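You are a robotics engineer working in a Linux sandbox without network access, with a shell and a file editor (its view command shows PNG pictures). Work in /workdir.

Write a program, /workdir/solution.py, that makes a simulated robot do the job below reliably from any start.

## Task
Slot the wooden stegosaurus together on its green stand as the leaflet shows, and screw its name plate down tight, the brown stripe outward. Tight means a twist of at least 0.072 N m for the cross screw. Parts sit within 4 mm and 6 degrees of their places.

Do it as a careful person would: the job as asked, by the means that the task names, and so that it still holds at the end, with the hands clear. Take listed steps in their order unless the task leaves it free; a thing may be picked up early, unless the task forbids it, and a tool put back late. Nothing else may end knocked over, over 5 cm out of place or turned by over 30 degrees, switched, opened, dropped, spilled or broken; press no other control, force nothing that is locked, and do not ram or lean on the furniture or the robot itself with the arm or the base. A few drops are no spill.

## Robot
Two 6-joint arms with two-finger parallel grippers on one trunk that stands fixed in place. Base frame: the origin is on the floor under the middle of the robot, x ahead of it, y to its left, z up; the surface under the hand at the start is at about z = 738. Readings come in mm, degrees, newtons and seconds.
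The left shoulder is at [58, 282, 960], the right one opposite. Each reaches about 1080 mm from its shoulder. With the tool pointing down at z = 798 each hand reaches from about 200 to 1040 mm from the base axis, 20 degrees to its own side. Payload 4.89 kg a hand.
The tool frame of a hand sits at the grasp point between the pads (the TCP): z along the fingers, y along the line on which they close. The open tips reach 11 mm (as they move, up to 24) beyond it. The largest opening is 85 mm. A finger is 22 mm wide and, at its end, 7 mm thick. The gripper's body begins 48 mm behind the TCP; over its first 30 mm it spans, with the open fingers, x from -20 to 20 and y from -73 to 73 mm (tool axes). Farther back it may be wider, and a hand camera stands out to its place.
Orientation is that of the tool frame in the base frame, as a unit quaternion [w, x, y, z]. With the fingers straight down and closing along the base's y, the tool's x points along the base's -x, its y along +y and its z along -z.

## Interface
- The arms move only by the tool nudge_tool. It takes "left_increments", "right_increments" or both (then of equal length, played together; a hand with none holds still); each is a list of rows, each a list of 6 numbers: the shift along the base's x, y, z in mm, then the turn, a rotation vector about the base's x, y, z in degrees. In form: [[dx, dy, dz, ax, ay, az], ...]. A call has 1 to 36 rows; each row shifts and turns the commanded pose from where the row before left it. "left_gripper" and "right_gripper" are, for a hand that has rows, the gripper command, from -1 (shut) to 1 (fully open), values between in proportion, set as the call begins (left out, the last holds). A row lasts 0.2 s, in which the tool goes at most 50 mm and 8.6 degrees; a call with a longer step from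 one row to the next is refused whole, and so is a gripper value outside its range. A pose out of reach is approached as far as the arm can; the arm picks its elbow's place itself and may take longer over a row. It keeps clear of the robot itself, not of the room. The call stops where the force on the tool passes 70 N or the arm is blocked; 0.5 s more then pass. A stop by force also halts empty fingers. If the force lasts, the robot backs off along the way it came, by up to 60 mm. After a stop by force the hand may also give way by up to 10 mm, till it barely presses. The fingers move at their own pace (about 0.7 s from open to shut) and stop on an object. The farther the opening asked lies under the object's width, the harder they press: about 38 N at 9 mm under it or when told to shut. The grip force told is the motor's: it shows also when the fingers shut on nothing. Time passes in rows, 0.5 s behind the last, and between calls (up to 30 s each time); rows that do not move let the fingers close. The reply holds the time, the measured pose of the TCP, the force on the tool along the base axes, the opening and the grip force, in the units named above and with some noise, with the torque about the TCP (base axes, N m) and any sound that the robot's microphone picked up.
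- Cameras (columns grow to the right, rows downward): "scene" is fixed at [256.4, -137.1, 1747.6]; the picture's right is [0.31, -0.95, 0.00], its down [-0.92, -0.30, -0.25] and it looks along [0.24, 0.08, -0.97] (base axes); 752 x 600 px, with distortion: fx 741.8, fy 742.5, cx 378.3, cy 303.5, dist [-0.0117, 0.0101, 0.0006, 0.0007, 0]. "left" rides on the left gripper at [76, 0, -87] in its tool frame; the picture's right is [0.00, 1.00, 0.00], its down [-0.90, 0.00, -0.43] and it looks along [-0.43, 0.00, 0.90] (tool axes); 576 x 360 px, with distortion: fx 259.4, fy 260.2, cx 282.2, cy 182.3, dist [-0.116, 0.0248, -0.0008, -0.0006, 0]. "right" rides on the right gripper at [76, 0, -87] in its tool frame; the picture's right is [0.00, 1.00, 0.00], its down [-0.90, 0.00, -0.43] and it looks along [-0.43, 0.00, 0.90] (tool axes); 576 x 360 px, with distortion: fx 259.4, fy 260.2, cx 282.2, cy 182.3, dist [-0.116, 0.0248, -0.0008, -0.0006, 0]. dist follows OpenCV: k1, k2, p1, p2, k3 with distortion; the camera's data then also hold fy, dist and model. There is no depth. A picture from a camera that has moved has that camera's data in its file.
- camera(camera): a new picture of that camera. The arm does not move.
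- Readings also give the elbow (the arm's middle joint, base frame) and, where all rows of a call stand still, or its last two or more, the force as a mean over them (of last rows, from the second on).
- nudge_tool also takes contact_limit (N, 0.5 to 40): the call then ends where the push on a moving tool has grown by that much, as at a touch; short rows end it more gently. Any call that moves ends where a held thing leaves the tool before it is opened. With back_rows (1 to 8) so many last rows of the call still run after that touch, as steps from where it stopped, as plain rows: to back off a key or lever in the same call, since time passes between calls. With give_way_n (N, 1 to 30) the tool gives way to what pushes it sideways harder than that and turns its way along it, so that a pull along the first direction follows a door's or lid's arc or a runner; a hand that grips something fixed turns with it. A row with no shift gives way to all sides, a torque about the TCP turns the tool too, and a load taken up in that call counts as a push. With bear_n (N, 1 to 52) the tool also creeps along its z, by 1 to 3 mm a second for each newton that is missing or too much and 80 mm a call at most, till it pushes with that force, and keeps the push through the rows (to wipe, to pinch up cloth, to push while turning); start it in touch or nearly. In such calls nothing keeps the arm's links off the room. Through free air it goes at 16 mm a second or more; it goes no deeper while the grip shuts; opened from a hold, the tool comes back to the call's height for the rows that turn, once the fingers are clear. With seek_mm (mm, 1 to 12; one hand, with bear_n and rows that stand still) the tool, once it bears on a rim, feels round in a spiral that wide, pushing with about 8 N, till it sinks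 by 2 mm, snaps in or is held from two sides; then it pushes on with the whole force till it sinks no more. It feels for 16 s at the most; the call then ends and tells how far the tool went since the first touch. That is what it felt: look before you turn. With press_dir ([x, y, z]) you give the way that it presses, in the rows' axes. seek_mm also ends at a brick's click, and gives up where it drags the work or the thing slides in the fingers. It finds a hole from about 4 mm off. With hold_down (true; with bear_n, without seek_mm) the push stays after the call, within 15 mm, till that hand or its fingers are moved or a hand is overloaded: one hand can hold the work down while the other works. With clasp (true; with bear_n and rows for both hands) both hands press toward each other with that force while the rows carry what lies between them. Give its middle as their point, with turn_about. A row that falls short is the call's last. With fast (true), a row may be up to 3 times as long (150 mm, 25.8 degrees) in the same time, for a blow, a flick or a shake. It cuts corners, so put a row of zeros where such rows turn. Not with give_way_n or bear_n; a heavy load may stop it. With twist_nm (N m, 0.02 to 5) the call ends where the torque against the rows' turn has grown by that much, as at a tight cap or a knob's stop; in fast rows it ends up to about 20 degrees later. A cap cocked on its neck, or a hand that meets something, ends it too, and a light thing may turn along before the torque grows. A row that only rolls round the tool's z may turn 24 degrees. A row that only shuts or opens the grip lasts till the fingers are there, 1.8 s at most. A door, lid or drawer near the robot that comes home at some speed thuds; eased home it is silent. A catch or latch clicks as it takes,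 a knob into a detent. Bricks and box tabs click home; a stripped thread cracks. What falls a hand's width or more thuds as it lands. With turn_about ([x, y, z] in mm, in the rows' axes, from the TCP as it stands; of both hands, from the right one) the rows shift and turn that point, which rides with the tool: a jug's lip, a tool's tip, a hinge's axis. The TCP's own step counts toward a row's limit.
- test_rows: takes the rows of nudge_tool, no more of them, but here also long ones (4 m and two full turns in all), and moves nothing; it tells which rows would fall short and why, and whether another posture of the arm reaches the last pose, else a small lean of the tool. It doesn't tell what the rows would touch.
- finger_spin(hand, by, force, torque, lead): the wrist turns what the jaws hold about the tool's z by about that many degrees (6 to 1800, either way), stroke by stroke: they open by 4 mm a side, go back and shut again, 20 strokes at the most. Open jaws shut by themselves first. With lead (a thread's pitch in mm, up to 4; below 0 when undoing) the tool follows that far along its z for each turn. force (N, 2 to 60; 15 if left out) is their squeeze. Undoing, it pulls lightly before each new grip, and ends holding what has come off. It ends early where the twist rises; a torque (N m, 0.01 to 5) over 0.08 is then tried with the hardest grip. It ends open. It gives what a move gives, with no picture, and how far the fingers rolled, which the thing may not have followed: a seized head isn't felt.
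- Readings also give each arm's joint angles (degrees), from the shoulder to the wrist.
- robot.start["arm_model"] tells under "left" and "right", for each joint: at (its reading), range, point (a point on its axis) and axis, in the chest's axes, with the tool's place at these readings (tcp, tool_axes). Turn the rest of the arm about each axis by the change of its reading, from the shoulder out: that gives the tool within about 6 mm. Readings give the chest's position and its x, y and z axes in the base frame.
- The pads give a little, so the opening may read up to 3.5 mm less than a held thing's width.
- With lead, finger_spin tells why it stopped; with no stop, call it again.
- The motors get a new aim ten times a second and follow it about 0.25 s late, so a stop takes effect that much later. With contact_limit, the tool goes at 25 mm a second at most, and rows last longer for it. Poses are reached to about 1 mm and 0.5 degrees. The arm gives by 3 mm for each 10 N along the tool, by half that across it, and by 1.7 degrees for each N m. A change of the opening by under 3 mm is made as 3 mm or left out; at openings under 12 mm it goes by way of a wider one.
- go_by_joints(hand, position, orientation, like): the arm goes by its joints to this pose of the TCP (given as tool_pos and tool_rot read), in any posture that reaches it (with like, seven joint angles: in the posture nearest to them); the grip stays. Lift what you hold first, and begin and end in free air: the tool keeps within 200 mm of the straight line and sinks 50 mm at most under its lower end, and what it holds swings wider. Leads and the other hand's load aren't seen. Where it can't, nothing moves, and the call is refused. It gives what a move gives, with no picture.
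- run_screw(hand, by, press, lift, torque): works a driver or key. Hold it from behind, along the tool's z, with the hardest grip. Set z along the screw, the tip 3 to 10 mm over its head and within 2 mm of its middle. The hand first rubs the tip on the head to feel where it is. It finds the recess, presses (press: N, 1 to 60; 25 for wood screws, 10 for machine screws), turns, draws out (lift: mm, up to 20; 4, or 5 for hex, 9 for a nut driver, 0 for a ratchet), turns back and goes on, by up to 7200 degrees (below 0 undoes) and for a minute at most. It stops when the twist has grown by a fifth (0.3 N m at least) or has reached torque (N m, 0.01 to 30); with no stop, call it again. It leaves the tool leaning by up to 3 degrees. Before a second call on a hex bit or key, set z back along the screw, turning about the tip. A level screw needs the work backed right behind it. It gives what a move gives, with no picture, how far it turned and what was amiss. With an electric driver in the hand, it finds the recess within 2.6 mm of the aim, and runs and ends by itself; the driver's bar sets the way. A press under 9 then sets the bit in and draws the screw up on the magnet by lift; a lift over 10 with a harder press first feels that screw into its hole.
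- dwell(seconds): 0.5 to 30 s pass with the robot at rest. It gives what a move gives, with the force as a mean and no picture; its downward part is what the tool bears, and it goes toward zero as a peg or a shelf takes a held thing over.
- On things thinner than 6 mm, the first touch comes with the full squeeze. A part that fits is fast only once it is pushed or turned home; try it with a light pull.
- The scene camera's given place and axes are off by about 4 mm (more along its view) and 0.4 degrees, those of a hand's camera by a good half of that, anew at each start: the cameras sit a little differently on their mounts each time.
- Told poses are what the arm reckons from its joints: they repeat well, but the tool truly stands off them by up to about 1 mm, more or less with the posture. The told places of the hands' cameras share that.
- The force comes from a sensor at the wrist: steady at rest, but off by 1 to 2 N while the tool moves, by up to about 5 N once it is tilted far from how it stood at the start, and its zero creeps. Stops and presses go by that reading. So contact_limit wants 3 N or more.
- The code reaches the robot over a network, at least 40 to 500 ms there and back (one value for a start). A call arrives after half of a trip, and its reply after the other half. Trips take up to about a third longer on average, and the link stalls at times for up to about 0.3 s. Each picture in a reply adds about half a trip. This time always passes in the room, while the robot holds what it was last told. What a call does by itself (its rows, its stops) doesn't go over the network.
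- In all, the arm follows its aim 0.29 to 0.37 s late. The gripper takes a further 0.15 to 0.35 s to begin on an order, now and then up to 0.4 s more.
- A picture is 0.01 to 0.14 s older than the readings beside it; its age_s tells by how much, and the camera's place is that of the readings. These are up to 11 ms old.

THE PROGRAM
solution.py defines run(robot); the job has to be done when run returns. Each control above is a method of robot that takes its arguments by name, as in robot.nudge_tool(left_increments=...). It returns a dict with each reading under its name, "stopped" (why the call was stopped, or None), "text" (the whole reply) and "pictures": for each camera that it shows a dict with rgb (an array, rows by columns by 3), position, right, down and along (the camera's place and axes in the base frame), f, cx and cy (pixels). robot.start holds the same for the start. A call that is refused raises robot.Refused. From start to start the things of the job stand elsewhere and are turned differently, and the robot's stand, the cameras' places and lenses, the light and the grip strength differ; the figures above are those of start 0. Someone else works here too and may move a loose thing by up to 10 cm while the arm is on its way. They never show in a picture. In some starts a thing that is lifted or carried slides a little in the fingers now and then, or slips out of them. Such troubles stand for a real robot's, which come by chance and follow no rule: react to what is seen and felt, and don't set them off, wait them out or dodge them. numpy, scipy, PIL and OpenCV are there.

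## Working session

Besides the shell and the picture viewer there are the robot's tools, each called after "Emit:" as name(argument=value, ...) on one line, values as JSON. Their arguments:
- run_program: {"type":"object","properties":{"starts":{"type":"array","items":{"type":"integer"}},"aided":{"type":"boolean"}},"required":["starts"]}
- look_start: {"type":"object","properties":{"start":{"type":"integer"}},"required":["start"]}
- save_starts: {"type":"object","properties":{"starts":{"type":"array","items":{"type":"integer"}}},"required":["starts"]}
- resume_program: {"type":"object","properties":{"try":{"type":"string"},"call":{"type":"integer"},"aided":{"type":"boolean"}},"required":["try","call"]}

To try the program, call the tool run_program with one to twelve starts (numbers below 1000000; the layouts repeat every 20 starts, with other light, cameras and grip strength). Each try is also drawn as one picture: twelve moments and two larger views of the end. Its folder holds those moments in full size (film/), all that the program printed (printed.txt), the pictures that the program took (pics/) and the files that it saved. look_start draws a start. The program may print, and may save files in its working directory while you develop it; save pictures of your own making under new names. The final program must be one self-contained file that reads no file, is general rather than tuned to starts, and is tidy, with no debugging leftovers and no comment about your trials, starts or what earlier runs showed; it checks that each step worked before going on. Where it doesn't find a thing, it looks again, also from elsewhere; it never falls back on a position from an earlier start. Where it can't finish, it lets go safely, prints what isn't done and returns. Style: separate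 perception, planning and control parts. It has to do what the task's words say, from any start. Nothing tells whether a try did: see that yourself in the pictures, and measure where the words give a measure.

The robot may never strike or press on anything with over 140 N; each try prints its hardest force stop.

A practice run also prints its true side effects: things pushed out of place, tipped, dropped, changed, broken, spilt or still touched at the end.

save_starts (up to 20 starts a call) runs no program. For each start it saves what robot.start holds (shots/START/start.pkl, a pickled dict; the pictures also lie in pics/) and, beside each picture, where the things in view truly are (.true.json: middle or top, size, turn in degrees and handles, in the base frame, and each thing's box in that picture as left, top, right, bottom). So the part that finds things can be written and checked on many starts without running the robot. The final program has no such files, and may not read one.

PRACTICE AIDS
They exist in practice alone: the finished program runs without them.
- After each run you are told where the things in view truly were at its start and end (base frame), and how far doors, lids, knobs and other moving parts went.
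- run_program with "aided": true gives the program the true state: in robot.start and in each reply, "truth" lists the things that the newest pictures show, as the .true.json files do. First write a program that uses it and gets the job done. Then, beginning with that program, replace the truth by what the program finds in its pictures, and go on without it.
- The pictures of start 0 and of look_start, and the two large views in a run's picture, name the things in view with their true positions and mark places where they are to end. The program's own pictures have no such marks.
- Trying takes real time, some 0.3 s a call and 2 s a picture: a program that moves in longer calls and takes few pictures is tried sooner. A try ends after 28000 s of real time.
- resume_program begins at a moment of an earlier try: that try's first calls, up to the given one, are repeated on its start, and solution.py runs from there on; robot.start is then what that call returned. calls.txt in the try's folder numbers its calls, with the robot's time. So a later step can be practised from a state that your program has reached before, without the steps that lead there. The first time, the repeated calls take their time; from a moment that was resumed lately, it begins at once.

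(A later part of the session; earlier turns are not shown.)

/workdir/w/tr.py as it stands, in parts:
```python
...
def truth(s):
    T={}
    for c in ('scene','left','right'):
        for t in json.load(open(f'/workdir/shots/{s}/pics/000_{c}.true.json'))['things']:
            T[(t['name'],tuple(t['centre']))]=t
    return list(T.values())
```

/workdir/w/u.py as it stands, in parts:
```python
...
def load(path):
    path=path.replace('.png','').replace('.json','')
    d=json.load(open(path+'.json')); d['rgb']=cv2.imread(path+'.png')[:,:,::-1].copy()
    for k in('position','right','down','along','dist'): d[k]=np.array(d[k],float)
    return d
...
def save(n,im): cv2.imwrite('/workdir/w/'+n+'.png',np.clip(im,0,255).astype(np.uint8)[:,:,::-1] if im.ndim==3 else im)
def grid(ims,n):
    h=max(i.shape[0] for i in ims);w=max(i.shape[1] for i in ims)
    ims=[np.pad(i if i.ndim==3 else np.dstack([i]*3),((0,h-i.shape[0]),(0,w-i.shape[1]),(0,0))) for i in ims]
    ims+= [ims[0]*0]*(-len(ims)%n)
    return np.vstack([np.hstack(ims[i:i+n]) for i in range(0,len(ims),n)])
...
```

```bash
cd /workdir; cat w/src/20_shapes.py
```

```text
# ======================================================================================
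# Shapes: what the kit's parts, their holders and the hands look like
# ======================================================================================

# Hue, half of its range, and the range of saturation, in a white-balanced picture.
COLOURS = {
    "green": (100, 25, 0.25, 1.0),
    "teal": (168, 20, 0.28, 1.0),
    "blue": (214, 16, 0.40, 1.0),
    "purple": (272, 24, 0.25, 1.0),
    "red": (2, 10, 0.48, 1.0),
    "orange": (24, 8, 0.70, 1.0),
    "yellow": (49, 9, 0.60, 1.0),
    "ply": (37, 9, 0.25, 0.70),
    "beech": (28, 8, 0.38, 0.78),
    "cap": (19, 8, 0.52, 1.0),
    "cream": (40, 22, 0.08, 0.36),
}
BOARD = 5.0
NOTCH_WIDTH, NOTCH_DEPTH = 5.5, 12.0
ACROSS = frame([0, 0, 0], [1, 0, 0], UP)
ALONG = frame([0, 0, 0], [0, -1, 0], UP)


def rectangle(length, width, x=0.0, y=0.0, radius=0.0):
    corners = []
    for quarter, (sx, sy) in enumerate(((1, 1), (-1, 1), (-1, -1), (1, -1))):
        middle = np.array([x + sx * (length / 2 - radius), y + sy * (width / 2 - radius)])
        for angle in np.linspace(0, 90, 5 if radius else 1):
            corners.append(middle + radius * heading(90 * quarter + angle)[:2])
    return np.array(corners)


def circle(diameter, x=0.0, y=0.0, sides=16):
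    return np.array([heading(360 * i / sides)[:2] * diameter / 2 + (x, y) for i in range(sides)])


def mirrored(half):
    return np.array(list(half) + [(-x, y) for x, y in half[::-1] if x], float)


def counterclockwise(outline):
    outline = np.asarray(outline, float)
    return outline if cv2.contourArea(outline.astype(np.float32), True) > 0 else outline[::-1]


class Block:
    """A box, or what an outline with holes cuts out of it along its z axis."""

    CELL = 0.25

    def __init__(self, pose, low, high, outlines=None):
        self.pose, self.low, self.high = pose, np.array(low, float), np.array(high, float)
        self.mask = None
        if outlines is not None:
            columns, rows = np.ceil((self.high - self.low)[:2] / self.CELL).astype(int) + 1
            mask = np.zeros((rows, columns), np.uint8)
            cv2.fillPoly(mask, [np.int32(np.round((o - self.low[:2]) / self.CELL)) for o in outlines], 1)
            self.mask = cv2.erode(mask, np.ones((3, 3), np.uint8), borderValue=0) > 0

    def covers(self, local):
        cells = np.round((local[..., :2] - self.low[:2]) / self.CELL).astype(int)
        cells = np.clip(cells, 0, np.array(self.mask.shape[::-1]) - 1)
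        return self.mask[cells[..., 1], cells[..., 0]]

    def hides(self, points, eye, margin=-0.2):
        """Which of the points it hides from the eye, when it is larger by the margin."""
        back = inverse(self.pose)
        starts = apply(back, points)
        rays = apply(back, eye) - starts
        rays[np.abs(rays) < 1e-9] = 1e-9
        a, b = (self.low - margin - starts) / rays, (self.high + margin - starts) / rays
        enter, leave = np.maximum(np.minimum(a, b).max(1), 0), np.minimum(np.maximum(a, b).min(1), 1)
        hit = enter < leave
        if self.mask is not None and hit.any():
            shares = enter[hit, None] + (leave - enter)[hit, None] * np.linspace(0.05, 1, 16)
            hit[hit] = self.covers(starts[hit, None] + shares[..., None] * rays[hit, None]).any(1)
        return hit

    def distance(self, points):
        local = apply(inverse(self.pose), points)
        beyond = np.maximum(self.low - local, local - self.high)
        return norm(np.maximum(beyond, 0)) + np.minimum(beyond.max(1), 0)

    def skin(self, spacing):
        """Points all over its surface."""
        ticks = [np.linspace(a, b, int(np.ceil((b - a) / spacing)) + 1) for a, b in zip(self.low, self.high)]
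        points = np.stack(np.meshgrid(*ticks), -1).reshape(-1, 3)
        points = points[((points == self.low) | (points == self.high)).any(1)]
        return apply(self.pose, points if self.mask is None else points[self.covers(points)])


class Shape:
    """A rigid thing: blocks that fill it, and samples along its edges to match with pictures."""

    def __init__(self, colour=None, spacing=2.5):
        self.colour, self.spacing = colour, spacing
        self.blocks, self._samples = [], []

    def edge(self, pose, start, end, left, right, sharp=True, tinted=True):
        """An edge between two faces with these normals; one that isn't sharp shows only in outline."""
        start, end = np.asarray(start, float), np.asarray(end, float)
        count = max(1, round(float(norm(end - start)) / self.spacing))
        axes = np.array([unit(end - start), left, right]) @ pose[:3, :3].T
        for i in range(count):
            point = apply(pose, start + (end - start) * (i + 0.5) / count)
            self._samples.append(np.r_[point, axes.ravel(), sharp, tinted])

    def prism(self, outline, bottom, top, pose=np.eye(4), holes=()):
        loops = [counterclockwise(outline)] + [counterclockwise(hole)[::-1] for hole in holes]
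        self.blocks.append(Block(pose, [*loops[0].min(0), bottom], [*loops[0].max(0), top], loops))
        for loop in loops:
            ahead = np.roll(loop, -1, 0)
            normals = unit(np.c_[(ahead - loop)[:, ::-1] * (1, -1), np.zeros(len(loop))])
            for a, b, normal, before in zip(loop, ahead, normals, np.roll(normals, 1, 0)):
                self.edge(pose, [*a, top], [*b, top], UP, normal)
                self.edge(pose, [*a, bottom], [*b, bottom], -UP, normal)
                if np.cross(before, normal)[2] > 0:
                    self.edge(pose, [*a, bottom], [*a, top], before, normal, before @ normal < 0.7)
        return self

    def turned(self, section, profile, tinted=lambda z: True):
        """A smooth body round the z axis: its section, scaled by each (z, scale) of the profile."""
        rings = np.array([np.c_[section * scale, np.full(len(section), z)] for z, scale in profile])
        ahead = np.roll(rings, -1, 1)
        sides = unit(np.cross(ahead[:-1] - rings[:-1], rings[1:] - rings[:-1]))
        faces = np.concatenate([np.broadcast_to(-UP, sides[:1].shape), sides, np.broadcast_to(UP, sides[:1].shape)])
        for i, j in np.ndindex(rings.shape[:2]):
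            z = profile[i][0]
            sharp = faces[i, j] @ faces[i + 1, j] < 0.5 or tinted(z - 0.1) != tinted(z + 0.1)
            self.edge(np.eye(4), rings[i, j], ahead[i, j], faces[i, j], faces[i + 1, j], sharp, tinted(z))
            if i < len(sides):
                self.edge(np.eye(4), rings[i, j], rings[i + 1, j], sides[i, j - 1], sides[i, j], False, tinted(z + 0.1))
        for (bottom, a), (top, b) in zip(profile, profile[1:]):
            if top > bottom + 0.5:
                inner = section * min(a, b)
                self.blocks.append(Block(np.eye(4), [*inner.min(0), bottom], [*inner.max(0), top], [inner]))
        return self

    def mark(self, outline, z, pose=np.eye(4)):
        """An outline that is drawn on a face, or the rim of a blind hole in it."""
        for a, b in zip(outline, np.roll(outline, -1, 0)):
            self.edge(pose, [*a, z], [*b, z], UP, UP)
        return self

    def done(self):
        samples = np.array(self._samples)
        self.points, self.tangents, self.left, self.right = np.split(samples[:, :12], 4, axis=1)
        self.sharp, self.tinted = samples[:, 12] > 0, samples[:, 13] > 0
        self.box = Block(np.eye(4), self.points.min(0), self.points.max(0))
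        self.middle = (self.box.low + self.box.high) / 2
        self.radius = float(norm(self.points - self.middle).max())
        self.faces = np.vstack([block.skin(max(2.0, self.radius / 12)) for block in self.blocks])
        cloud = np.vstack([self.points, self.faces])
        self.cloud = cloud[np.unique(np.round(cloud / 4), axis=0, return_index=True)[1]]
        return self


class Body:
    """A shape at a pose."""

    def __init__(self, name, shape, pose):
        self.name, self.shape, self.pose = name, shape, pose

    @property
    def middle(self):
        return apply(self.pose, self.shape.middle)


def notch(mouth, depth):
    """One side of a notch, from its mouth to its end."""
    half = NOTCH_WIDTH / 2
    return [(half + 1, mouth), (half, mouth + np.sign(depth) * 1.5), (half, mouth + depth)]


def flat_part(colour, half_outline):
    return Shape(colour).prism(mirrored(half_outline), -BOARD / 2, BOARD / 2, ACROSS).done()


def leg_shape(height):
    return flat_part("ply", [(0, height - 28), (8, height - 32), (13, 30), (13, 0), (27, 0), (27, 16), (24, 30),
                             (27, height - 24), (22, height - 7), (12, height), *notch(height, -NOTCH_DEPTH)])


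def rib_shape(colour, half, arch, height):
    waist = arch + 23
    return flat_part(colour, [(3, height), (15, waist + 0.4 * (height - waist)), (9, waist), (0.58 * half, arch + 17),
                              (half - 3, arch + 3), (half, 0.55 * arch), (half, 0), (half - 9, 0),
                              (half - 12, 0.7 * arch), (7, arch), *notch(arch, NOTCH_DEPTH)])


BACK_LINE = {-121: 22.5, -110: 26, -90: 42, -64: 59, -32: 72.7, 0: 79, 32: 79.6, 64: 72.5, 96: 59.5, 128: 45.4, 162: 31}
BELLY_LINE = {-135: 0, -110: 2.5, -90: 8, -64: 15.6, -32: 27.5, 0: 33.5, 32: 34.5, 64: 32.4, 96: 25, 128: 17, 162: 22}
NECK_X, NECK_TOP = -128.0, 41.0


def backbone_shape():
    def notched(line, places, depth):
        outline = []
        for x, z in line.items():
            if x not in places:
                outline.append((x, z))
                continue
            for side in (-1, 1):
                rim = np.interp(x + side * 3.5, list(line), list(line.values()))
                wall = notch(rim, z + depth - rim)[::-side]
                outline += [(x + side * offset, height) for offset, height in wall]
        return outline

    neck = [(NECK_X - 7, NECK_TOP - 1), (NECK_X - 6, NECK_TOP), (NECK_X + 6, NECK_TOP), (NECK_X + 7, NECK_TOP - 1)]
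    back = notched(BACK_LINE, (-32, 0, 32, 96, 128), -NOTCH_DEPTH)
    belly = notched(BELLY_LINE, (-64, 64), NOTCH_DEPTH)
    return Shape("ply", 3.0).prism(neck + back + belly[::-1], -BOARD / 2, BOARD / 2, ALONG).done()


def head_shape():
    side = [(23, 2), (21, 0), (-21, 0), (-23, 3), (-23, 10), (-21, 12.5), (-4, 20), (8, 23), (20, 22), (23, 19)]
    shape = Shape("teal", 2.0).prism(side, -11, 11, ALONG)
    return shape.mark(circle(9, 6, 14), 11, ALONG).mark(circle(9, -6, 14), 11, turn(z=180) @ ALONG).done()


STAND_HEIGHT, SLOT_X, SLOT_Y, SLOT_DEPTH = 16.0, 64.0, 17.0, 10.0
HOLE_X, HOLE_Y, PLATE_HEIGHT = 38.0, -43.0, 4.0


def stand_shape():
    holes = [rectangle(5.5, 54.5, side * SLOT_X, SLOT_Y) for side in (-1, 1)]
    holes += [circle(5.5, side * HOLE_X, HOLE_Y) for side in (-1, 1)]
    return Shape("green", 4.0).prism(rectangle(200, 122, radius=13), -STAND_HEIGHT, 0, holes=holes).done()


def plate_shape():
    shape = Shape("cream").prism(rectangle(96, 22), 0, PLATE_HEIGHT, holes=[circle(6, x) for x in (-HOLE_X, HOLE_X)])
    return shape.mark(rectangle(92, 4, 0, -7.5), PLATE_HEIGHT).done()


SCREW_LENGTH, SHANK_LENGTH, SCREW_HEAD = 16.0, 12.0, 9.0
DRIVER_LENGTH = 98.0


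def screw_shape():
    profile = [(0, 3.6), (0.7, 4.8), (SHANK_LENGTH, 4.8), (SHANK_LENGTH, SCREW_HEAD), (15, SCREW_HEAD), (SCREW_LENGTH, 7)]
    return Shape(None, 1.0).turned(circle(1), profile).done()


def driver_shape():
    section = circle(2, sides=24)
    section = section / (np.abs(section) ** 3).sum(1, keepdims=True) ** (1 / 3) / 2
    handle = [(43, 23), (46, 27), (52, 25.5), (55, 25.5), (62, 29), (70, 33), (80, 34.4), (88, 33.5), (93, 31), (96.5, 23),
              (DRIVER_LENGTH, 8)]
    shape = Shape("cap", 2.0).turned(section, handle, lambda z: z < 55 or z > 93)
    return shape.turned(circle(1, sides=12), [(0, 1), (4, 5), (43, 5)], lambda z: False).done()


RACK_PITCH, RACK_FLOOR, DRIVER_HOLE = 46.0, 4.0, (111.0, 0.0, 36.0)


def rack_shape(slots):
    return Shape("beech", 5.0).prism(rectangle(RACK_PITCH * slots - 16, 74, radius=5), 0, 14).done()


def rest_shape():
    shape = Shape("beech", 5.0).prism(rectangle(170, 50), 0, 6)
    return shape.prism(rectangle(12, 22, -SLOT_X), 6, 44).prism(rectangle(12, 22, SLOT_X), 6, 61).done()


def fittings_shape():
    x, _, top = DRIVER_HOLE
    shape = Shape("beech", 5.0).prism(rectangle(90, 46, -91), 0, 4)
    shape.prism(rectangle(6, 38, -120), 4, 23).prism(rectangle(6, 38, -72), 4, 23)
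    shape.prism(rectangle(124, 44, 18, radius=4), 0, 17).prism(rectangle(48, 48, x, radius=4), 0, top)
    return shape.mark(circle(7, x), top).done()


def leaflet_shape():
    return Shape(None, 12.0).prism(rectangle(420, 323, 0, 161.5), -2, 0, turn(x=55)).done()


SHAPES = {
    "stand": stand_shape(),
    "name plate": plate_shape(),
    "screw": screw_shape(),
    "screwdriver": driver_shape(),
    "short legs": leg_shape(84.0),
    "tall legs": leg_shape(100.8),
    "backbone": backbone_shape(),
    "red rib": rib_shape("red", 26, 30, 78),
    "orange rib": rib_shape("orange", 29, 40, 98),
    "yellow rib": rib_shape("yellow", 29, 35, 89),
    "blue rib": rib_shape("blue", 22, 18, 64),
    "tail spikes": flat_part("purple", [(0, 24), (6, 24.5), (22.5, 48), (27, 46), (15, 17), (14, 0), *notch(0, NOTCH_DEPTH)]),
    "head": head_shape(),
    "long rack": rack_shape(4),
    "short rack": rack_shape(3),
    "backbone rest": rest_shape(),
    "fittings stand": fittings_shape(),
    "leaflet": leaflet_shape(),
}

FULL_OPENING, FINGER_WIDTH = 85.0, 22.0


def finger_reach(opening):
    """How far the finger tips stand beyond the TCP: they swing forward as they close."""
    return float(np.sqrt(57.5 ** 2 - (opening / 2 - 5.6) ** 2) - 33.0)


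def bar(start, end, width, depth):
    """A block from one point to another, that wide along x and that deep across."""
    start, end = np.asarray(start, float), np.asarray(end, float)
    pose = frame(start, end - start, np.cross(end - start, [1, 1e-3, 0]))
    return Block(pose, [-width / 2, -depth / 2, -depth / 2], [width / 2, depth / 2, norm(end - start) + depth / 2])


def hand_blocks(opening):
    """The gripper in its tool frame: the two pads first, the camera last."""
    tip, inner = finger_reach(opening), opening / 2
    knuckle, heel = (0, inner + 7.6, tip - 44.5), (0, inner + 25.6, tip - 51)
    crank = (0, np.interp(opening, [0, 22, 50, 85], [54, 60, 64, 64]), np.interp(opening, [0, 85], [-62, -87]))
    finger = [Block(np.eye(4), [-11, inner, tip - 37.5], [11, inner + 7, tip]),
              Block(np.eye(4), [-8, inner + 7, tip - 42], [8, inner + 13, tip - 6]),
              bar(knuckle, heel, 28, 13), bar(knuckle, (0, 13.2, -77.5), 39, 13), bar(heel, crank, 28, 14)]
    blocks = [Block(side @ b.pose, b.low, b.high) for b in finger for side in (np.eye(4), turn(z=180))]
    return blocks + [Block(np.eye(4), [-19, -38, -102], [19, 38, -48]),
                     Block(np.eye(4), [-10, -crank[1], -92], [10, crank[1], crank[2]]),
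                     Block(np.eye(4), [-39, -39, -300], [39, 39, -100]),
                     Block(np.eye(4), [-59, -20, -122], [-25, 20, -78]),
                     Block(np.eye(4), [39, -15, -126], [99, 15, -82])]
```

```bash
cd /workdir; cat w/src/30_vision.py w/src/45_chain.py
```

```text
# ======================================================================================
# Perception: pictures, and fitting shapes to them
# ======================================================================================

def camera_pose(data):
    return frame(data["position"], data["along"], data["down"])


def ramp(values, zero, one):
    return np.clip((values - zero) / (one - zero), 0, 1)


def sample(image, pixels):
    """The image's values at an array (rows, columns, 2) of pixel positions."""
    pixels = np.ascontiguousarray(pixels, np.float32)
    parts = [cv2.remap(image, pixels[i:i + 30000], None, cv2.INTER_LINEAR, borderMode=cv2.BORDER_REPLICATE)
             for i in range(0, len(pixels), 30000)]
    return np.concatenate(parts)


class Picture:
    """A white-balanced picture, its camera, and the robot's own blocks that stand in its view."""

    def __init__(self, data, correction=np.eye(4), screens=()):
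        self.pose = camera_pose(data) @ correction
        self.focal = np.array([data["f"], data.get("fy", data["f"])], float)
        self.centre = np.array([data["cx"], data["cy"]], float)
        self.lens = np.array(data.get("dist", np.zeros(5)), float)
        self.screens = list(screens)
        self.rgb = self._balanced(np.asarray(data["rgb"], np.float32))
        self.size = np.array(self.rgb.shape[1::-1])
        self._tints = {}

    @staticmethod
    def _balanced(rgb):
        pixels = rgb[::4, ::4].reshape(-1, 3)
        top = pixels.max(1)
        grey = pixels[(top > 50) & (top < 240) & (top - pixels.min(1) < 0.25 * top)]
        if len(grey) < 100:
            return rgb
        cast = np.median(grey / grey.mean(1, keepdims=True), axis=0)
        return rgb * np.float32(130 / np.median(grey) / cast)

    @property
    def eye(self):
        return self.pose[:3, 3]

    def project(self, points):
        local = (points - self.eye) @ self.pose[:3, :3]
        depth = np.maximum(local[..., 2], 1.0)
        x, y = np.clip(local[..., 0] / depth, -4, 4), np.clip(local[..., 1] / depth, -4, 4)
        k1, k2, p1, p2, k3 = self.lens
        r = x * x + y * y
        gain = 1 + r * (k1 + r * (k2 + r * k3))
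        bent = [x * gain + 2 * p1 * x * y + p2 * (r + 2 * x * x), y * gain + p1 * (r + 2 * y * y) + 2 * p2 * x * y]
        return np.stack(bent, -1) * self.focal + self.centre

    def on_level(self, pixels, z):
        """Where the rays through these pixels meet the level z."""
        matrix = np.array([[self.focal[0], 0, self.centre[0]], [0, self.focal[1], self.centre[1]], [0, 0, 1]])
        flat = cv2.undistortPoints(np.asarray(pixels, float).reshape(-1, 1, 2), matrix, self.lens)[:, 0]
        rays = np.c_[flat, np.ones(len(flat))] @ self.pose[:3, :3].T
        return self.eye + rays * ((z - self.eye[2]) / np.minimum(rays[:, 2:], -1e-3))

    def shows(self, points, bodies=()):
        """Which points are in the frame and hidden neither by the robot nor by these bodies."""
        pixels = self.project(points)
        seen = np.all((pixels > 3) & (pixels < self.size - 4), axis=1)
        for block, margin in self.screens:
            seen[seen] = ~block.hides(points[seen], self.eye, margin)
        rays = unit(points - self.eye)
        for body in bodies:
            near = seen & (norm(np.cross(rays, body.middle - self.eye)) < body.shape.radius)
            if near.any():
                back = inverse(body.pose)
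                local, eye = apply(back, points[near]), apply(back, self.eye)
                seen[near] = ~np.any([block.hides(local, eye) for block in body.shape.blocks], axis=0)
        return seen

    def tint(self, colour):
        """For each pixel, from 0 to 1, how well it has this colour."""
        if colour not in self._tints:
            hue, saturation, value = cv2.split(cv2.cvtColor(cv2.GaussianBlur(self.rgb, (0, 0), 0.7), cv2.COLOR_RGB2HSV))
            middle, spread, low, high = COLOURS[colour]
            match = ramp(np.abs((hue - middle + 180) % 360 - 180), spread * 1.3, spread * 0.7) * ramp(value, 12, 28)
            self._tints[colour] = match * ramp(saturation, low - 0.05, low + 0.05) * ramp(saturation, high + 0.1, high)
        return self._tints[colour]


class Trace:
    """A body's edges as a picture should show them, and what that picture has across each of them."""

    STEP = 0.5

    def __init__(self, body, picture, others, reach):
        shape, rotation = body.shape, body.pose[:3, :3]
        self.body, self.picture = body, picture
        sight = unit(apply(inverse(body.pose), picture.eye) - shape.points)
        left, right = (sight * shape.left).sum(1), (sight * shape.right).sum(1)
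        outline = (left > 0) != (right > 0)
        keep = outline | (shape.sharp & (np.minimum(left, right) > 0.15))
        keep &= np.abs((sight * shape.tangents).sum(1)) < 0.985
        keep[keep] = picture.shows(apply(body.pose, shape.points[keep]), {body, *others})
        self.points = apply(body.pose, shape.points[keep])
        if not len(self.points):
            return
        self.outline = outline[keep]
        self.pixels = picture.project(self.points)
        along = unit(picture.project(self.points + 0.1 * shape.tangents[keep] @ rotation.T) - self.pixels)
        outward = picture.project(self.points + 0.1 * (shape.left + shape.right)[keep] @ rotation.T) - self.pixels
        self.normals = along[:, ::-1] * (1, -1)
        self.normals[(self.normals * outward).sum(1) < 0] *= -1
        self.offsets = np.arange(-np.ceil(reach), np.ceil(reach) + 0.1, self.STEP)
        self._read(along, self.outline & shape.tinted[keep])

    def _read(self, along, tinted):
        across, along = self.normals[:, None], along[:, None]
        line = self.pixels[:, None] + self.offsets[:, None] * across
        inner, outer = ([sample(self.picture.rgb, line + side * across + k * along) for k in (-1.2, 0, 1.2)]
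                        for side in (-0.75, 0.75))
        level = (sum(inner) + sum(outer)).mean(2) / 6 + 40
        self.contrast = norm(sum(outer) - sum(inner)) / 3 / level
        sideways = norm(inner[2] + outer[2] - inner[0] - outer[0]) / 3.2 / level
        clean = np.maximum(self.contrast - sideways, 0)
        self.merit = clean / (clean + 0.08)
        if self.body.shape.colour:
            tint = self.picture.tint(self.body.shape.colour)
            inside, outside = sample(tint, line - 1.5 * across), sample(tint, line + 1.5 * across)
            self.merit *= np.where(tinted[:, None], 0.5 + 0.8 * inside - 0.35 * outside, 0.8)

    def pull(self):
        """For each sample, the pixels that it moves along its normal for a mm along each base axis."""
        moved = self.picture.project(self.points[:, None] + 0.1 * np.eye(3)) - self.pixels[:, None]
        return 10 * (moved * self.normals[:, None]).sum(2)

    def nearest(self, spread):
        """For each sample, the offset of the best edge near it and that edge's merit."""
        c, rows = self.contrast, np.arange(len(self.points))
        peaks = (c[:, 1:-1] >= c[:, :-2]) & (c[:, 1:-1] > c[:, 2:])
        merit = self.merit[:, 1:-1] * peaks
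        best = np.argmax(merit * np.exp(-0.5 * (self.offsets[1:-1] / spread) ** 2), axis=1)
        before, at, after = c[rows, best], c[rows, best + 1], c[rows, best + 2]
        between = np.clip(0.5 * (after - before) / np.maximum(2 * at - before - after, 1e-6), -0.5, 0.5)
        return self.offsets[best + 1] + self.STEP * between, merit[rows, best]


def traces_of(bodies, pictures, others, reach):
    traces = [Trace(body, picture, others, reach) for body in bodies for picture in pictures]
    return [trace for trace in traces if len(trace.points)]


class Freedom:
    """Bodies or cameras that a fit may move as one, by about so much along and about each axis.

    The axes are given in the frame of the first mover; with separately, in each mover's own.
    """

    def __init__(self, movers, spread, axes=np.eye(4), separately=False):
        self.movers, self.axes, self.separately = list(movers), axes, separately
        self.free = np.flatnonzero(spread)
        self.spread = np.array(spread, float)[self.free]

    def _frame(self, mover):
        return (mover if self.separately else self.movers[0]).pose @ self.axes

    def slope(self, trace, pull):
        for mover, sign in ((trace.body, 1), (trace.picture, -1)):
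            if mover in self.movers:
                pose = self._frame(mover)
                moment = np.radians(np.cross(trace.points - pose[:3, 3], pull))
                return sign * np.c_[pull @ pose[:3, :3], moment @ pose[:3, :3]][:, self.free] * self.spread
        return np.zeros((len(pull), len(self.free)))

    def move(self, amounts):
        twist = np.zeros(6)
        twist[self.free] = amounts * self.spread
        step = shift(*twist[:3]) @ turn(*twist[3:])
        for mover, pose in [(mover, self._frame(mover)) for mover in self.movers]:
            mover.pose = pose @ step @ inverse(pose) @ mover.pose
            mover.pose = frame(mover.pose[:3, 3], mover.pose[:3, 2], mover.pose[:3, 1])


class Fit:
    """Moves bodies and cameras, within their freedoms, till the bodies' edges lie on those in the pictures."""

    def __init__(self, bodies, pictures, freedoms, others=()):
        self.bodies, self.pictures, self.freedoms = bodies, pictures, freedoms
        self.others = {*bodies, *others}
        self.moved = np.zeros(sum(len(freedom.free) for freedom in freedoms))

    def _linearised(self, reach):
        traces = traces_of(self.bodies, self.pictures, self.others, reach)
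        pulls = [trace.pull() for trace in traces]
        rows = [np.hstack([f.slope(trace, pull) for f in self.freedoms]) for trace, pull in zip(traces, pulls)]
        return traces, np.vstack(rows) if rows else None

    def _move(self, step):
        self.moved += step
        for freedom in self.freedoms:
            freedom.move(step[:len(freedom.free)])
            step = step[len(freedom.free):]

    def search(self, tries=500):
        """Tries moves all over the freedoms' range, then ever nearer to the best ones."""
        traces, slope = self._linearised(1)
        if not traces:
            return self
        reach = float(np.clip(2.5 * np.percentile(norm(slope), 90), 4, 36))
        traces, slope = self._linearised(reach)
        random = np.random.default_rng(0)
        chosen = random.permutation(len(slope))[:500]
        merit, slope = np.vstack([trace.merit for trace in traces])[chosen].astype(np.float32), slope[chosen]
        merit[:, [0, -1]] = 0
        best, width = np.zeros((1, len(self.moved))), 1.0
        for _ in range(9):
            blur = max(0.8, 0.12 * width * reach)
            smooth = cv2.GaussianBlur(merit, (2 * int(3 * blur) + 1, 1), blur)
            moves = best[random.integers(len(best), size=tries)] + width * random.normal(size=(tries, best.shape[1]))
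            moves = np.vstack([best, moves])
            columns = np.clip(np.rint(moves @ slope.T / Trace.STEP).astype(int) + merit.shape[1] // 2, 0, merit.shape[1] - 1)
            scores = smooth[np.arange(len(slope)), columns].mean(1) - 0.002 * ((moves + self.moved) ** 2).sum(1)
            best, width = moves[np.argsort(-scores)[:20]], width * 0.6
        self._move(best[0])
        return self

    def refine(self, spreads=(1.5, 1.0, 0.8)):
        """Least squares on the nearest edges, which are looked for within these spreads (pixels) in turn."""
        for spread in spreads:
            traces, slope = self._linearised(2.5 * spread + 1)
            if not traces:
                break
            offsets, merit = map(np.concatenate, zip(*[trace.nearest(spread) for trace in traces]))
            step = np.zeros_like(self.moved)
            for _ in range(5):
                weights = merit ** 2 / (1 + ((offsets - slope @ step) / (0.5 * spread)) ** 2) ** 2
                normal = (slope.T * weights) @ slope + np.eye(len(step))
                step = np.linalg.solve(normal, (slope.T * weights) @ offsets - self.moved)
            self._move(step)
        return self


def agreement(body, pictures, others=()):
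    """From 0 to about 0.8: how well the pictures bear out the edges that they should show of the body."""
    found = [trace.nearest(1.0) for trace in traces_of([body], pictures, others, 3)]
    if not found:
        return 0.0
    offsets, merit = map(np.concatenate, zip(*found))
    return float((merit * np.exp(-0.5 * (offsets / 0.7) ** 2)).sum() / (len(merit) + 8))


class Chain:
    """The joints of one arm, kept in the posture that it starts in."""

    def __init__(self, model, chest):
        self.used = [i for i, axis in enumerate(model["axis"]) if norm(axis) > 0.5]
        self.rest = np.array(model["at"], float)[self.used]
        self.limits = np.array(model["range"], float)[self.used] + [5, -5]
        self.limits[4] = 18, 162
        self.points = apply(chest, np.array(model["point"])[self.used])
        self.axes = unit(np.array(model["axis"])[self.used]) @ chest[:3, :3].T
        self.rest_tool = chest @ frame(model["tcp"], model["tool_axes"][2], model["tool_axes"][1])

    def forward(self, joints):
        """The tool's pose, and a point on and the direction of each joint's axis."""
        motion, points, axes = np.eye(4), [], []
        for point, axis, angle in zip(self.points, self.axes, joints - self.rest):
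            points.append(apply(motion, point))
            axes.append(motion[:3, :3] @ axis)
            step = turn(*axis * angle)
            step[:3, 3] = point - step[:3, :3] @ point
            motion = motion @ step
        return motion @ self.rest_tool, np.array(points), np.array(axes)

    def solve(self, pose, strict=True):
        """Joint angles for a tool pose, or None where the arm can't take it."""
        joints = self.rest.copy()
        for _ in range(40):
            tool, points, axes = self.forward(joints)
            miss = np.r_[(pose[:3, 3] - tool[:3, 3]) / 300, np.cross(tool[:3, 2], pose[:3, 2])]
            if norm(miss) < 1e-4:
                break
            swing = axes[:5] - np.outer(axes[:5] @ tool[:3, 2], tool[:3, 2])
            slope = np.c_[np.cross(axes[:5], tool[:3, 3] - points[:5]) / 300, swing].T
            step = np.linalg.solve(slope.T @ slope + 1e-4 * np.eye(5), slope.T @ miss)
            joints[:5] += np.degrees(step) * min(1.0, 0.5 / np.abs(step).max())
        roll = np.arctan2(np.cross(tool[:3, 0], pose[:3, 0]) @ axes[5], tool[:3, 0] @ pose[:3, 0])
        joints[5] = (joints[5] + np.degrees(roll) + 180) % 360 - 180
        within = np.all(joints >= self.limits[:, 0]) and np.all(joints <= self.limits[:, 1])
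        return joints if not strict or (within and norm(miss) < 1e-3) else None

    def way(self, start, end, step, swing):
        """Poses on the straight line from start to end, rolling the way round that the wrist can."""
        distance, angle = gap(start, end)
        first, last = self.solve(start, False), self.solve(end, False)
        if angle < 25 and abs(first[5] - last[5]) < 120:
            count = int(max(1, np.ceil(distance / step), np.ceil(angle / swing)))
            return [blend(start, end, (i + 1) / count) for i in range(count)]
        errors = [inverse(self.forward(joints)[0]) @ pose for joints, pose in ((first, start), (last, end))]
        count = int(max(np.ceil(distance / step), np.ceil(angle / swing), 1))
        while True:
            poses = []
            for share in np.linspace(0, 1, count + 1):
                pose = self.forward(first + share * (last - first))[0] @ blend(*errors, share)
                pose[:3, 3] = start[:3, 3] + share * (end[:3, 3] - start[:3, 3])
                poses.append(pose)
            widest = max(gap(a, b)[1] for a, b in zip(poses, poses[1:]))
            if widest <= swing:
                return poses[1:]
            count = int(np.ceil(count * widest / swing))
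```

```bash
cd /workdir/w; cat u.py lib.py t1.py tr.py exp_base.py mk.sh
```

```text
import numpy as np, cv2, json, glob, pickle
def load(path):
    path=path.replace('.png','').replace('.json','')
    d=json.load(open(path+'.json')); d['rgb']=cv2.imread(path+'.png')[:,:,::-1].copy()
    for k in('position','right','down','along','dist'): d[k]=np.array(d[k],float)
    return d
def proj(c,P):
    P=np.asarray(P,float)-c['position']; x=P@c['right'];y=P@c['down'];z=P@c['along']; x=x/z;y=y/z
    k1,k2,p1,p2,k3=c['dist']; r=x*x+y*y; g=1+k1*r+k2*r*r+k3*r**3
    return np.stack([c['f']*(x*g+2*p1*x*y+p2*(r+2*x*x))+c['cx'],c['fy']*(y*g+p1*(r+2*y*y)+2*p2*x*y)+c['cy']],-1)
def rect(c,o,u,v,ur,vr,res):
    a=np.arange(ur[0],ur[1],res);b=np.arange(vr[1],vr[0],-res)
    P=np.array(o,float)+a[None,:,None]*np.array(u,float)+b[:,None,None]*np.array(v,float)
    q=proj(c,P).astype(np.float32)
    return cv2.remap(c['rgb'],q[...,0],q[...,1],cv2.INTER_CUBIC)
def save(n,im): cv2.imwrite('/workdir/w/'+n+'.png',np.clip(im,0,255).astype(np.uint8)[:,:,::-1] if im.ndim==3 else im)
def grid(ims,n):
    h=max(i.shape[0] for i in ims);w=max(i.shape[1] for i in ims)
    ims=[np.pad(i if i.ndim==3 else np.dstack([i]*3),((0,h-i.shape[0]),(0,w-i.shape[1]),(0,0))) for i in ims]
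    ims+= [ims[0]*0]*(-len(ims)%n)
    return np.vstack([np.hstack(ims[i:i+n]) for i in range(0,len(ims),n)])
def pics(run,cam='*'): return sorted(glob.glob(f'/workdir/runs/{run}*/pics/*_{cam}.png'))
def rectg(c,o,u,v,ur,vr,res,step=10,gain=1):
    im=np.clip(rect(c,o,u,v,ur,vr,res).astype(float)*gain,0,255).astype(np.uint8); ov=im.copy()
    for a in np.arange(np.ceil(ur[0]/step)*step,ur[1],step):
        x=int(round((a-ur[0])/res)); cv2.line(ov,(x,0),(x,im.shape[0]),(0,255,255),1)
    for b in np.arange(np.ceil(vr[0]/step)*step,vr[1],step):
        y=int(round((vr[1]-b)/res)); cv2.line(ov,(0,y),(im.shape[1],y),(0,255,255),1)
    im=cv2.addWeighted(im,.78,ov,.22,0)
    for a in np.arange(np.ceil(ur[0]/step)*step,ur[1],step):
        cv2.putText(im,'%d'%a,(int((a-ur[0])/res)-8,10),0,.33,(255,255,0),1)
    for b in np.arange(np.ceil(vr[0]/step)*step,vr[1],step):
        cv2.putText(im,'%d'%b,(0,int((vr[1]-b)/res)+3),0,.33,(255,255,0),1)
    return im
def ax(d): return np.array([np.cos(np.radians(d)),np.sin(np.radians(d)),0])
def log(run): return pickle.load(open(glob.glob(f'/workdir/runs/{run}*/log.pkl')[0],'rb'))
def tool(l,h):
    from scipy.spatial.transform import Rotation as R
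    q=l['st'][h+'_tool_rot'];T=np.eye(4);T[:3,:3]=R.from_quat([*q[1:],q[0]]).as_matrix();T[:3,3]=l['st'][h+'_tool_pos'];return T
import glob as _g
from u import *
for _f in sorted(_g.glob('/workdir/w/src/*.py')): exec(compile(open(_f).read(),_f,'exec'))
np.set_printoptions(precision=2,suppress=True,linewidth=170)
def mkpic(l,corr=None):
    sc=[]
    for h in('left','right'):
        T=tool(l,h);B=hand_blocks(l['st'][h+'_width'])
        if h==l['h']:B=B[:-1]
        sc+=[(Block(T@b.pose,b.low,b.high),.3 if i<2 else 2) for i,b in enumerate(B)]
    return Picture(l['pic'],corr[l['h']] if corr else np.eye(4),sc)
def overlay(p,bodies,others=(),k=3,pad=12,maxw=760):
    tr=traces_of(bodies,[p],{*bodies,*others},3)
    if not tr: return np.zeros((10,10,3),np.uint8)
    px=np.vstack([t.pixels for t in tr]);lo=np.maximum(px.min(0)-pad,0).astype(int);hi=np.minimum(px.max(0)+pad,p.size).astype(int)
    k=min(k,maxw/max(hi-lo))
    im=cv2.resize(np.clip(p.rgb,0,255).astype(np.uint8)[lo[1]:hi[1],lo[0]:hi[0]],None,fx=k,fy=k,interpolation=cv2.INTER_CUBIC)
    for t in tr:
        o,m=t.nearest(1.)
        for q,oo,mm in zip(t.pixels,o,m):
            c=(0,255,0) if abs(oo)<.5 and mm>.25 else (255,255,0) if abs(oo)<1 and mm>.25 else (255,0,255)
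            x,y=np.round((q-lo+.5)*k-.5).astype(int); im[max(y,0):y+2,max(x,0):x+2]=c
    return im
def pp(T): return '[%.2f %.2f %.2f | %.2f %.2f %.2f]'%(*T[:3,3],*Rotation.from_matrix(T[:3,:3]).as_euler('xyz',degrees=True))
from lib import *
import time
L=log('004');C={}
for h,idx in(('right',range(7)),('left',range(7,14))):
    P=[mkpic(L[i]) for i in idx];b=Body('s',SHAPES['stand'],shift(439,-73,757)@turn(z=-86));t=time.time()
    f=Fit([b],P,[Freedom([b],[3,3,3,.1,.1,2]),Freedom(P,[2,2,2,.3,.3,.3],separately=True)]).refine((4,3,2,1.5,1,1,.8))
    C[h]=inverse(camera_pose(L[idx[0]]['pic']))@P[0].pose
    print(h,pp(b.pose),pp(C[h]),time.time()-t)
    for p in P:
        c=Body('s',b.shape,b.pose.copy());Fit([c],[p],[Freedom([c],[3,3,3,0,0,2])]).refine();print('  ',pp(inverse(b.pose)@c.pose),'%.2f'%agreement(c,[p]))
pickle.dump(C,open('c6.pkl','wb'))
save('a',grid([overlay(p,[b]) for p in P[:2]],2))
import json,pickle,numpy as np
def truth(s):
    T={}
    for c in ('scene','left','right'):
        for t in json.load(open(f'/workdir/shots/{s}/pics/000_{c}.true.json'))['things']:
            T[(t['name'],tuple(t['centre']))]=t
    return list(T.values())
import pickle
LOG=[];TAG=['']
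CAMERA=frame([76,0,-87],[-.4305,0,.9026],[-.9026,0,-.4305])
class A:
    def __init__(s,robot,h):
        s.r=robot;s.h=h;st=robot.start
        m=st['arm_model'][h]
        s.chain=Chain(m,shift(0,0,960)); s.upd(st); s.aim=s.T.copy()
    def upd(s,d):
        A.last=d;s.d=d;q=d[s.h+'_tool_rot'];s.T=shift(*d[s.h+'_tool_pos']);s.T[:3,:3]=Rotation.from_quat([*q[1:],q[0]]).as_matrix(); return d
    def move(s,*Ts,grip=None,step=45,swing=8,still=0,**k):
        P=[s.aim]
        for T in Ts:
            if s.chain.solve(T) is None: raise Exception(('UNREACH',s.chain.solve(T,False).round()))
            P+=s.chain.way(P[-1],T,step,swing)
        rows=[list(map(float,np.r_[b[:3,3]-a[:3,3],rotation_between(a,b)])) for a,b in zip(P,P[1:])]+[[0.]*6]*still
        while rows:
            a={s.h+'_increments':rows[:36]}; rows=rows[36:]
            if grip is not None: a[s.h+'_gripper']=float(grip/42.5-1)
            d=s.upd(s.r.nudge_tool(**a,**k))
            if d['stopped']: break
        s.aim=P[-1];g=gap(s.T,s.aim)
        ex=[l for l in d['text'].split('\n') if not l.startswith(('t:','left_','right_','chest')) and 'joints allow' not in l]
        if ex or k or grip is not None or g[0]>1.5: print(s.h,d['t'],'at',s.T[:3,3].round(1),'err',(s.T[:3,3]-s.aim[:3,3]).round(1),'%.1f'%g[1],'F',d[s.h+'_contact_force'],'w',d[s.h+'_width'],d[s.h+'_gripper_force'],[e[:260] for e in ex])
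        if d['stopped'] or g[0]>3 or g[1]>2 or 'bear_n' in k: s.aim=s.T.copy()
        return d
    def call(s,f,**k):
        d=s.upd(getattr(s.r,f)(hand=s.h,**k)); s.aim=s.T.copy()
        print(f,k,d['t'],s.T[:3,3].round(1),s.T[:3,2].round(3),'yaw %.0f'%bearing(-s.T[:3,0]),d[s.h+'_width'],d[s.h+'_torque'],{a:b for a,b in d.items() if not a.startswith(('left_','right_','chest','text','truth','pictures')) and 'allow' not in a}); return d
    def tr(s,*n):
        print('  TR',[(t['name'][:7],t['centre'],t['yaw'],t['tilt']) for t in s.shot()['truth'] if any(k in t['name'] for k in n)])
    def grip(s,w): return s.move(grip=w,still=1)
    def cam(s,tgt,along,down,dist): return frame(np.array(tgt)-unit(along)*dist,along,down)@inverse(CAMERA)
    def view(s,tgt,yaw,pitch,dist):
        T=pointing_down([0,0,0],yaw,pitch); return shift(*(np.array(tgt)-apply(T@CAMERA,[0,0,dist])))@T
    def look(s,*T):
        s.move(*T,still=1); return s.shot()
    def shot(s,cam=None):
        cam=cam or s.h
        d=s.r.camera(camera=cam); LOG.append(dict(tag=TAG[0],h=cam,pic=d['pictures'][cam],st={k:v for k,v in A.last.items() if k!='pictures'},truth=d.get('truth'))); return d
def run(robot):
    import contextlib
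    with open('out.txt','w') as f, contextlib.redirect_stdout(f):
        try: go(robot)
        finally: pickle.dump(LOG,open('log.pkl','wb'))
#!/bin/bash
cd /workdir/w; cat src/00_head.py src/10_geom.py src/45_chain.py exp_base.py - > ../solution.py
```

View /workdir/start0/pics/000_scene.png

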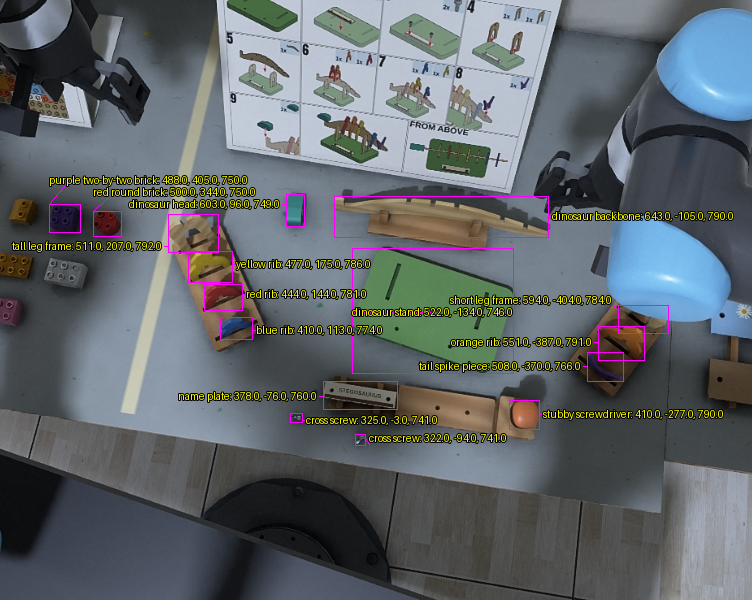

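```bash
cd /workdir/w; python -c "
from tr import *
for t in truth(6): print(t)
"; ls ../runs; head -c 1500 all.txt
```

```text
{'name': 'dinosaur stand', 'centre': [439.0, -73.0, 749.0], 'size': [200.0, 122.0, 16.0], 'yaw': -86.0, 'tilt': 0, 'foot_top_z': [741.0, 757.0], 'box': [278, -19, 469, 110]}
{'name': 'short leg frame', 'centre': [509.0, -323.0, 787.0], 'size': [5.0, 54.0, 84.0], 'yaw': 6.0, 'tilt': 0, 'foot_top_z': [745.0, 829.0], 'box': [112, 105, 184, 127]}
{'name': 'tall leg frame', 'centre': [550.0, 232.0, 795.0], 'size': [5.0, 54.0, 101.0], 'yaw': 12.0, 'tilt': 0, 'foot_top_z': [745.0, 846.0], 'box': [544, 138, 582, 162]}
{'name': 'red rib', 'centre': [460.0, 212.0, 784.0], 'size': [5.0, 52.0, 78.0], 'yaw': 12.0, 'tilt': 0, 'foot_top_z': [745.0, 823.0], 'box': [557, 77, 581, 84]}
{'name': 'orange rib', 'centre': [463.0, -327.0, 794.0], 'size': [5.0, 58.0, 98.0], 'yaw': 6.0, 'tilt': 0, 'foot_top_z': [745.0, 843.0], 'box': [101, 65, 176, 79]}
{'name': 'yellow rib', 'centre': [505.0, 222.0, 789.0], 'size': [5.0, 58.0, 89.0], 'yaw': 12.0, 'tilt': 0, 'foot_top_z': [745.0, 834.0], 'box': [550, 107, 582, 123]}
{'name': 'blue rib', 'centre': [416.0, 202.0, 777.0], 'size': [5.0, 44.0, 64.0], 'yaw': 12.0, 'tilt': 0, 'foot_top_z': [745.0, 809.0], 'box': [566, 36, 580, 43]}
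{'name': 'tail spike piece', 'centre': [418.0, -332.0, 769.0], 'size': [5.0, 54.0, 48.0], 'yaw': 6.0, 'tilt': 0, 'foot_top_z': [745.0, 793.0], 'box': [98, 17, 156, 36]}
{'name': 'dinosaur backbone', 'centre': [560.0, -40.0, 793.0], 'size': [297.0, 5.0, 80.0], 'yaw': -90.0, 'tilt': 0, 'foot_top_z': [753.0, 833.0], 'box': [269, 146, 507, 174]}
{'name': 'dinosaur head', 'centre': [408.0, 76.0, 752.0], 'size': [46.0, 22.0, 23.0], 'yaw': -47.0, 'tilt': 0, 'foot_top_z': [741.0, 764.0], 'box': [467, -1, 517, 49]}
{'name': 'name plate', 'centre': [308.0, -10.0, 763.0], 'size': [96.0, 22.0, 4.0], 'yaw': -92.0, 'tilt': 0, 'foot_top_z': [761.0, 765.0]}
{'name': 'cross screw', 'centre': [467.0, -234.0, 744.0], 'size': [9.0, 9.0, 16.0], 'yaw': 23.0, 'tilt': 78, 'foot_top_z': [737.0, 751.0], 'box': [223, 65, 237, 74]}
{'name': 'cross screw', 'centre': [537.0, -257.0, 744.0], 'size': [9.0, 9.0, 16.0], 'yaw': 137.0, 'tilt': 77, 'foot_top_z': [738.0, 751.0], 'box': [210, 123, 222, 135]}
{'name': 'backbone rest', 'centre': [560.0, -26.0, 771.0], 'size': [170.0, 50.0, 61.0], 'yaw': -90.0, 'tilt': 0, 'foot_top_z': [741.0, 802.0], 'box': [327, 126, 459, 170]}
{'name': 'slotted stand', 'centre': [483.0, 217.0, 748.0], 'size': [74.0, 168.0, 14.0], 'yaw': -78.0, 'tilt': 0, 'foot_top_z': [741.0, 755.0], 'box': [525, 22, 582, 159]}
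{'name': 'stegosaurus leaflet', 'centre': [737.0, -47.0, 873.0], 'size': [420.0, 193.0, 265.0], 'yaw': -90.0, 'tilt': 0, 'foot_top_z': [741.0, 1006.0], 'box': [201, 197, 582, 381]}
002_start3
003_start6
004_start6
005_start6
006_start6
007_start6
008_start6
009_start6
010_start6
011_start6
012_start6
4.12.0
--- 0 [556.9, 277.5, 1029.3] [586.5, -268.5, 1038.7] [ 256.4 -137.1 1747.6] 741.8 259.4 [-0.0, 0.2, 960.0]
   dinosaur stand [522.0, -134.0, 746.0] [200.0, 122.0, 16.0] -91.0 0 [738.0, 754.0]
   short leg frame [594.0, -404.0, 784.0] [5.0, 54.0, 84.0] -22.0 0 [742.0, 826.0]
   tall leg frame [511.0, 207.0, 792.0] [5.0, 54.0, 101.0] 43.0 0 [742.0, 843.0]
   red rib [444.0, 144.0, 781.0] [5.0, 52.0, 78.0] 43.0 0 [742.0, 820.0]
   orange rib [551.0, -387.0, 791.0] [5.0, 58.0, 98.0] -22.0 0 [742.0, 840.0]
   yellow rib [477.0, 175.0, 786.0] [5.0, 58.0, 89.0] 43.0 0 [742.0, 831.0]
   blue rib [410.0, 113.0, 774.0] [5.0, 44.0, 64.0] 43.0 0 [742.0, 806.0]
   tail spike piece [508.0, -370.0, 766.0] [5.0, 54.0, 48.0] -22.0 0 [742.0, 790.0]
   dinosaur backbone [643.0, -105.0, 790.0] [297.0, 5.0, 80.0] -81.0 0 [750.0, 830.0]
   dinosaur head [603.0, 96.0, 749.0] [46.0, 22.0, 23.0] -165.0 0 [738.0, 761.0]
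   name plate [378.0, -76.0, 760.0] [96.0, 22.0, 4.0] -81.0 0 [758.0, 762.0]
   cross screw [322.0, -94.0, 741.0] [9.0, 9.0, 16.0] -156.0 78 [734.0, 748.0]
   cross screw [325.0, -3.0, 741.0] [9.0, 9.0, 16.0] 136.0 78 [734.0, 748.0]
   red round brick [500.0, 344.0, 750.0] [32.0, 32.0, 23.0] 97.0 0 [738.0, 761.0]
   stubby screwdriver [410.0, -277.0, 790.0] [95.0, 36.0, 33.0] 95.0 83 [741.0, 839.0]
   purple two-by-two brick [488.0, 405.0, 750.0] [32.0, 32.0, 23.0] -79.0 0 [738.0, 761.0]
--- 1 [492.1, 476.4, 990.1] [559.7, -27.7, 1043.6] [ 343.   184.1 1718.7] 602.3 259.4 [0.1, 
```

```bash
cd /workdir/w; python -c "
from tr import *
for s in range(20):
    T=truth(s); st=[t for t in T if t['name']=='dinosaur stand'][0]; c=np.array(st['centre'])
    d=pickle.load(open(f'../shots/{s}/start.pkl','rb'))
    o='%2d stand %4d %4d %4d |'%(s,c[0],c[1],st['yaw'])
    for n,k in(('tall leg frame','tall'),('blue rib','blue'),('short leg frame','short'),('tail spike piece','tail'),('dinosaur backbone','bb'),('name plate','pl'),('stubby screwdriver','dr'),('dinosaur head','HEAD'),('cross screw','S'),('stegosaurus leaflet','lf')):
        for t in T:
            if t['name']==n: o+=' %s %d,%d'%(k,*(np.array(t['centre'])-c)[:2])+('@%d'%t['yaw'] if k in('bb','pl','lf') else '')
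    print(o)
"
```

```text
 0 stand  522 -134  -91 | tall -11,341 blue -112,247 short 72,-270 tail -14,-236 bb 121,29@-81 pl -144,58@-81 dr -112,-143 HEAD 81,230 S -200,40 S -197,131
 1 stand  545   63  -83 | tall 54,256 blue -84,246 short 86,-209 tail -4,-231 bb 135,71@-84 pl -139,24@-75 HEAD -56,158 S 86,26 S 205,-27
 2 stand  470 -174  -86 | tall 39,265 blue -77,340 short 27,-167 tail -65,-161 bb 164,-23@-98 pl -114,0@-94 HEAD 109,95 S 123,138 S -31,133
 3 stand  674  -40  -80 | tall 45,247 blue -85,294 short -44,-232 tail -116,-290 bb 142,55@-81 pl -151,92@-88 dr -144,-112 HEAD -7,160 S -93,-79 S 75,-238
 4 stand  611  -16 -103 | tall -4,169 blue -129,227 short -105,-241 tail -194,-220 bb 127,-40@-101 pl -119,76@-109 dr -187,-116 HEAD -41,315 S 6,320 S 76,-293
 5 stand  734 -125  -70 | tall 85,301 blue -47,261 short 190,-217 tail 98,-218 bb 137,17@-80 pl -139,70@-86 dr -126,-133 HEAD 73,200 S -1,160 S -181,135
 6 stand  439  -73  -86 | tall 111,305 blue -23,275 short 70,-250 tail -21,-259 bb 121,33@-90 pl -131,63@-92 HEAD -31,149 S 28,-161 S 98,-184 lf 298,26@-90
 7 stand  526 -180 -102 | tall 84,179 blue -46,224 short 29,-261 tail -37,-197 bb 124,-74@-103 pl -140,36@-106 HEAD -83,307 S -151,-283 S -177,138
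 8 stand  693  -99   59 | tall 106,130 blue 30,245 short -82,-271 tail -143,-202 bb 73,-152@-130 pl -114,73@-122 dr -222,-99 HEAD 233,56 S -54,-134 S -56,214
 9 stand  879 -117  -97 | tall 52,244 blue -86,243 short 33,-252 tail -51,-216 bb 133,12@-91 pl -106,-15@-96 dr -129,-218 HEAD -158,121 S -198,-201 S 5,134
10 stand  696  -62   90 | tall 79,224 blue -59,218 short -41,-290 tail -121,-245 bb 137,32@-84 pl -116,55@-99 dr -150,-146 HEAD -32,309 S -101,151 S 75,-218
11 stand  545   57  -92 | tall 80,223 blue -54,190 short 86,-263 tail -4,-242 bb 136,-109@-85 pl -127,-110@-83 HEAD -118,145 S 148,95 S -189,-56
12 stand  720   34  -88 | tall 140,255 blue 2,267 short 85,-259 tail -7,-261 bb 153,-26@-97 pl -135,7@-101 dr -175,-193 HEAD 4,149 S -20,-144 S -118,-312
13 stand  490 -222 -109 | tall 86,192 blue -43,243 short 15,-255 tail -50,-191 bb 122,-34@-101 pl -128,182@-104 HEAD 85,351 S 9,303 S 208,-47
14 stand  663   -4  -72 | tall -23,219 blue -159,238 short 47,-281 tail -43,-263 bb 130,-28@-79 pl -128,25@-88 dr -119,-178 HEAD -211,130 S 40,-367 S 162,-196
15 stand  738  -29  -74 | tall -2,285 blue -116,208 short 219,-255 tail 129,-237 bb 158,8@-84 pl -162,64@-70 dr -93,-127 HEAD 81,309 S 5,-231 S -92,-268
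16 stand  730   23  -86 | tall -70,270 blue -192,207 short 110,-180 tail 43,-244 bb 116,23@-76 pl -129,-36@-88 dr -124,-240 HEAD -28,160 S -152,119 S -93,-299
17 stand  495 -214  -96 | tall 195,246 blue 60,276 short 33,-211 tail -55,-184 bb 160,-21@-87 pl -108,176@-92 HEAD 61,396 S -24,-289 S 161,-227 lf 348,-60@-110
18 stand  442 -148  -90 | tall 21,218 blue -117,218 short 85,-295 tail 6,-247 bb 139,62@-91 pl -171,1@-79 HEAD -190,101 S -124,91 S -78,-315 lf 318,105@-81
19 stand  774  -10  -73 | tall 159,273 blue 31,222 short 153,-216 tail 61,-229 bb 146,-3@-98 pl -130,63@-81 dr -99,-138 HEAD -145,202 S -181,1 S -124,-211
```

```bash
cd /workdir/w; python -c "
from u import *
ims=[]
for s in range(20):
    d=pickle.load(open(f'../shots/{s}/start.pkl','rb'))
    im=cv2.resize(np.array(d['pictures']['scene']['rgb']),(376,300),interpolation=cv2.INTER_AREA); cv2.putText(im,str(s),(5,20),0,.7,(255,255,0),2); ims.append(im)
save('a',grid(ims,5))
"
```

```text
(no output)
```

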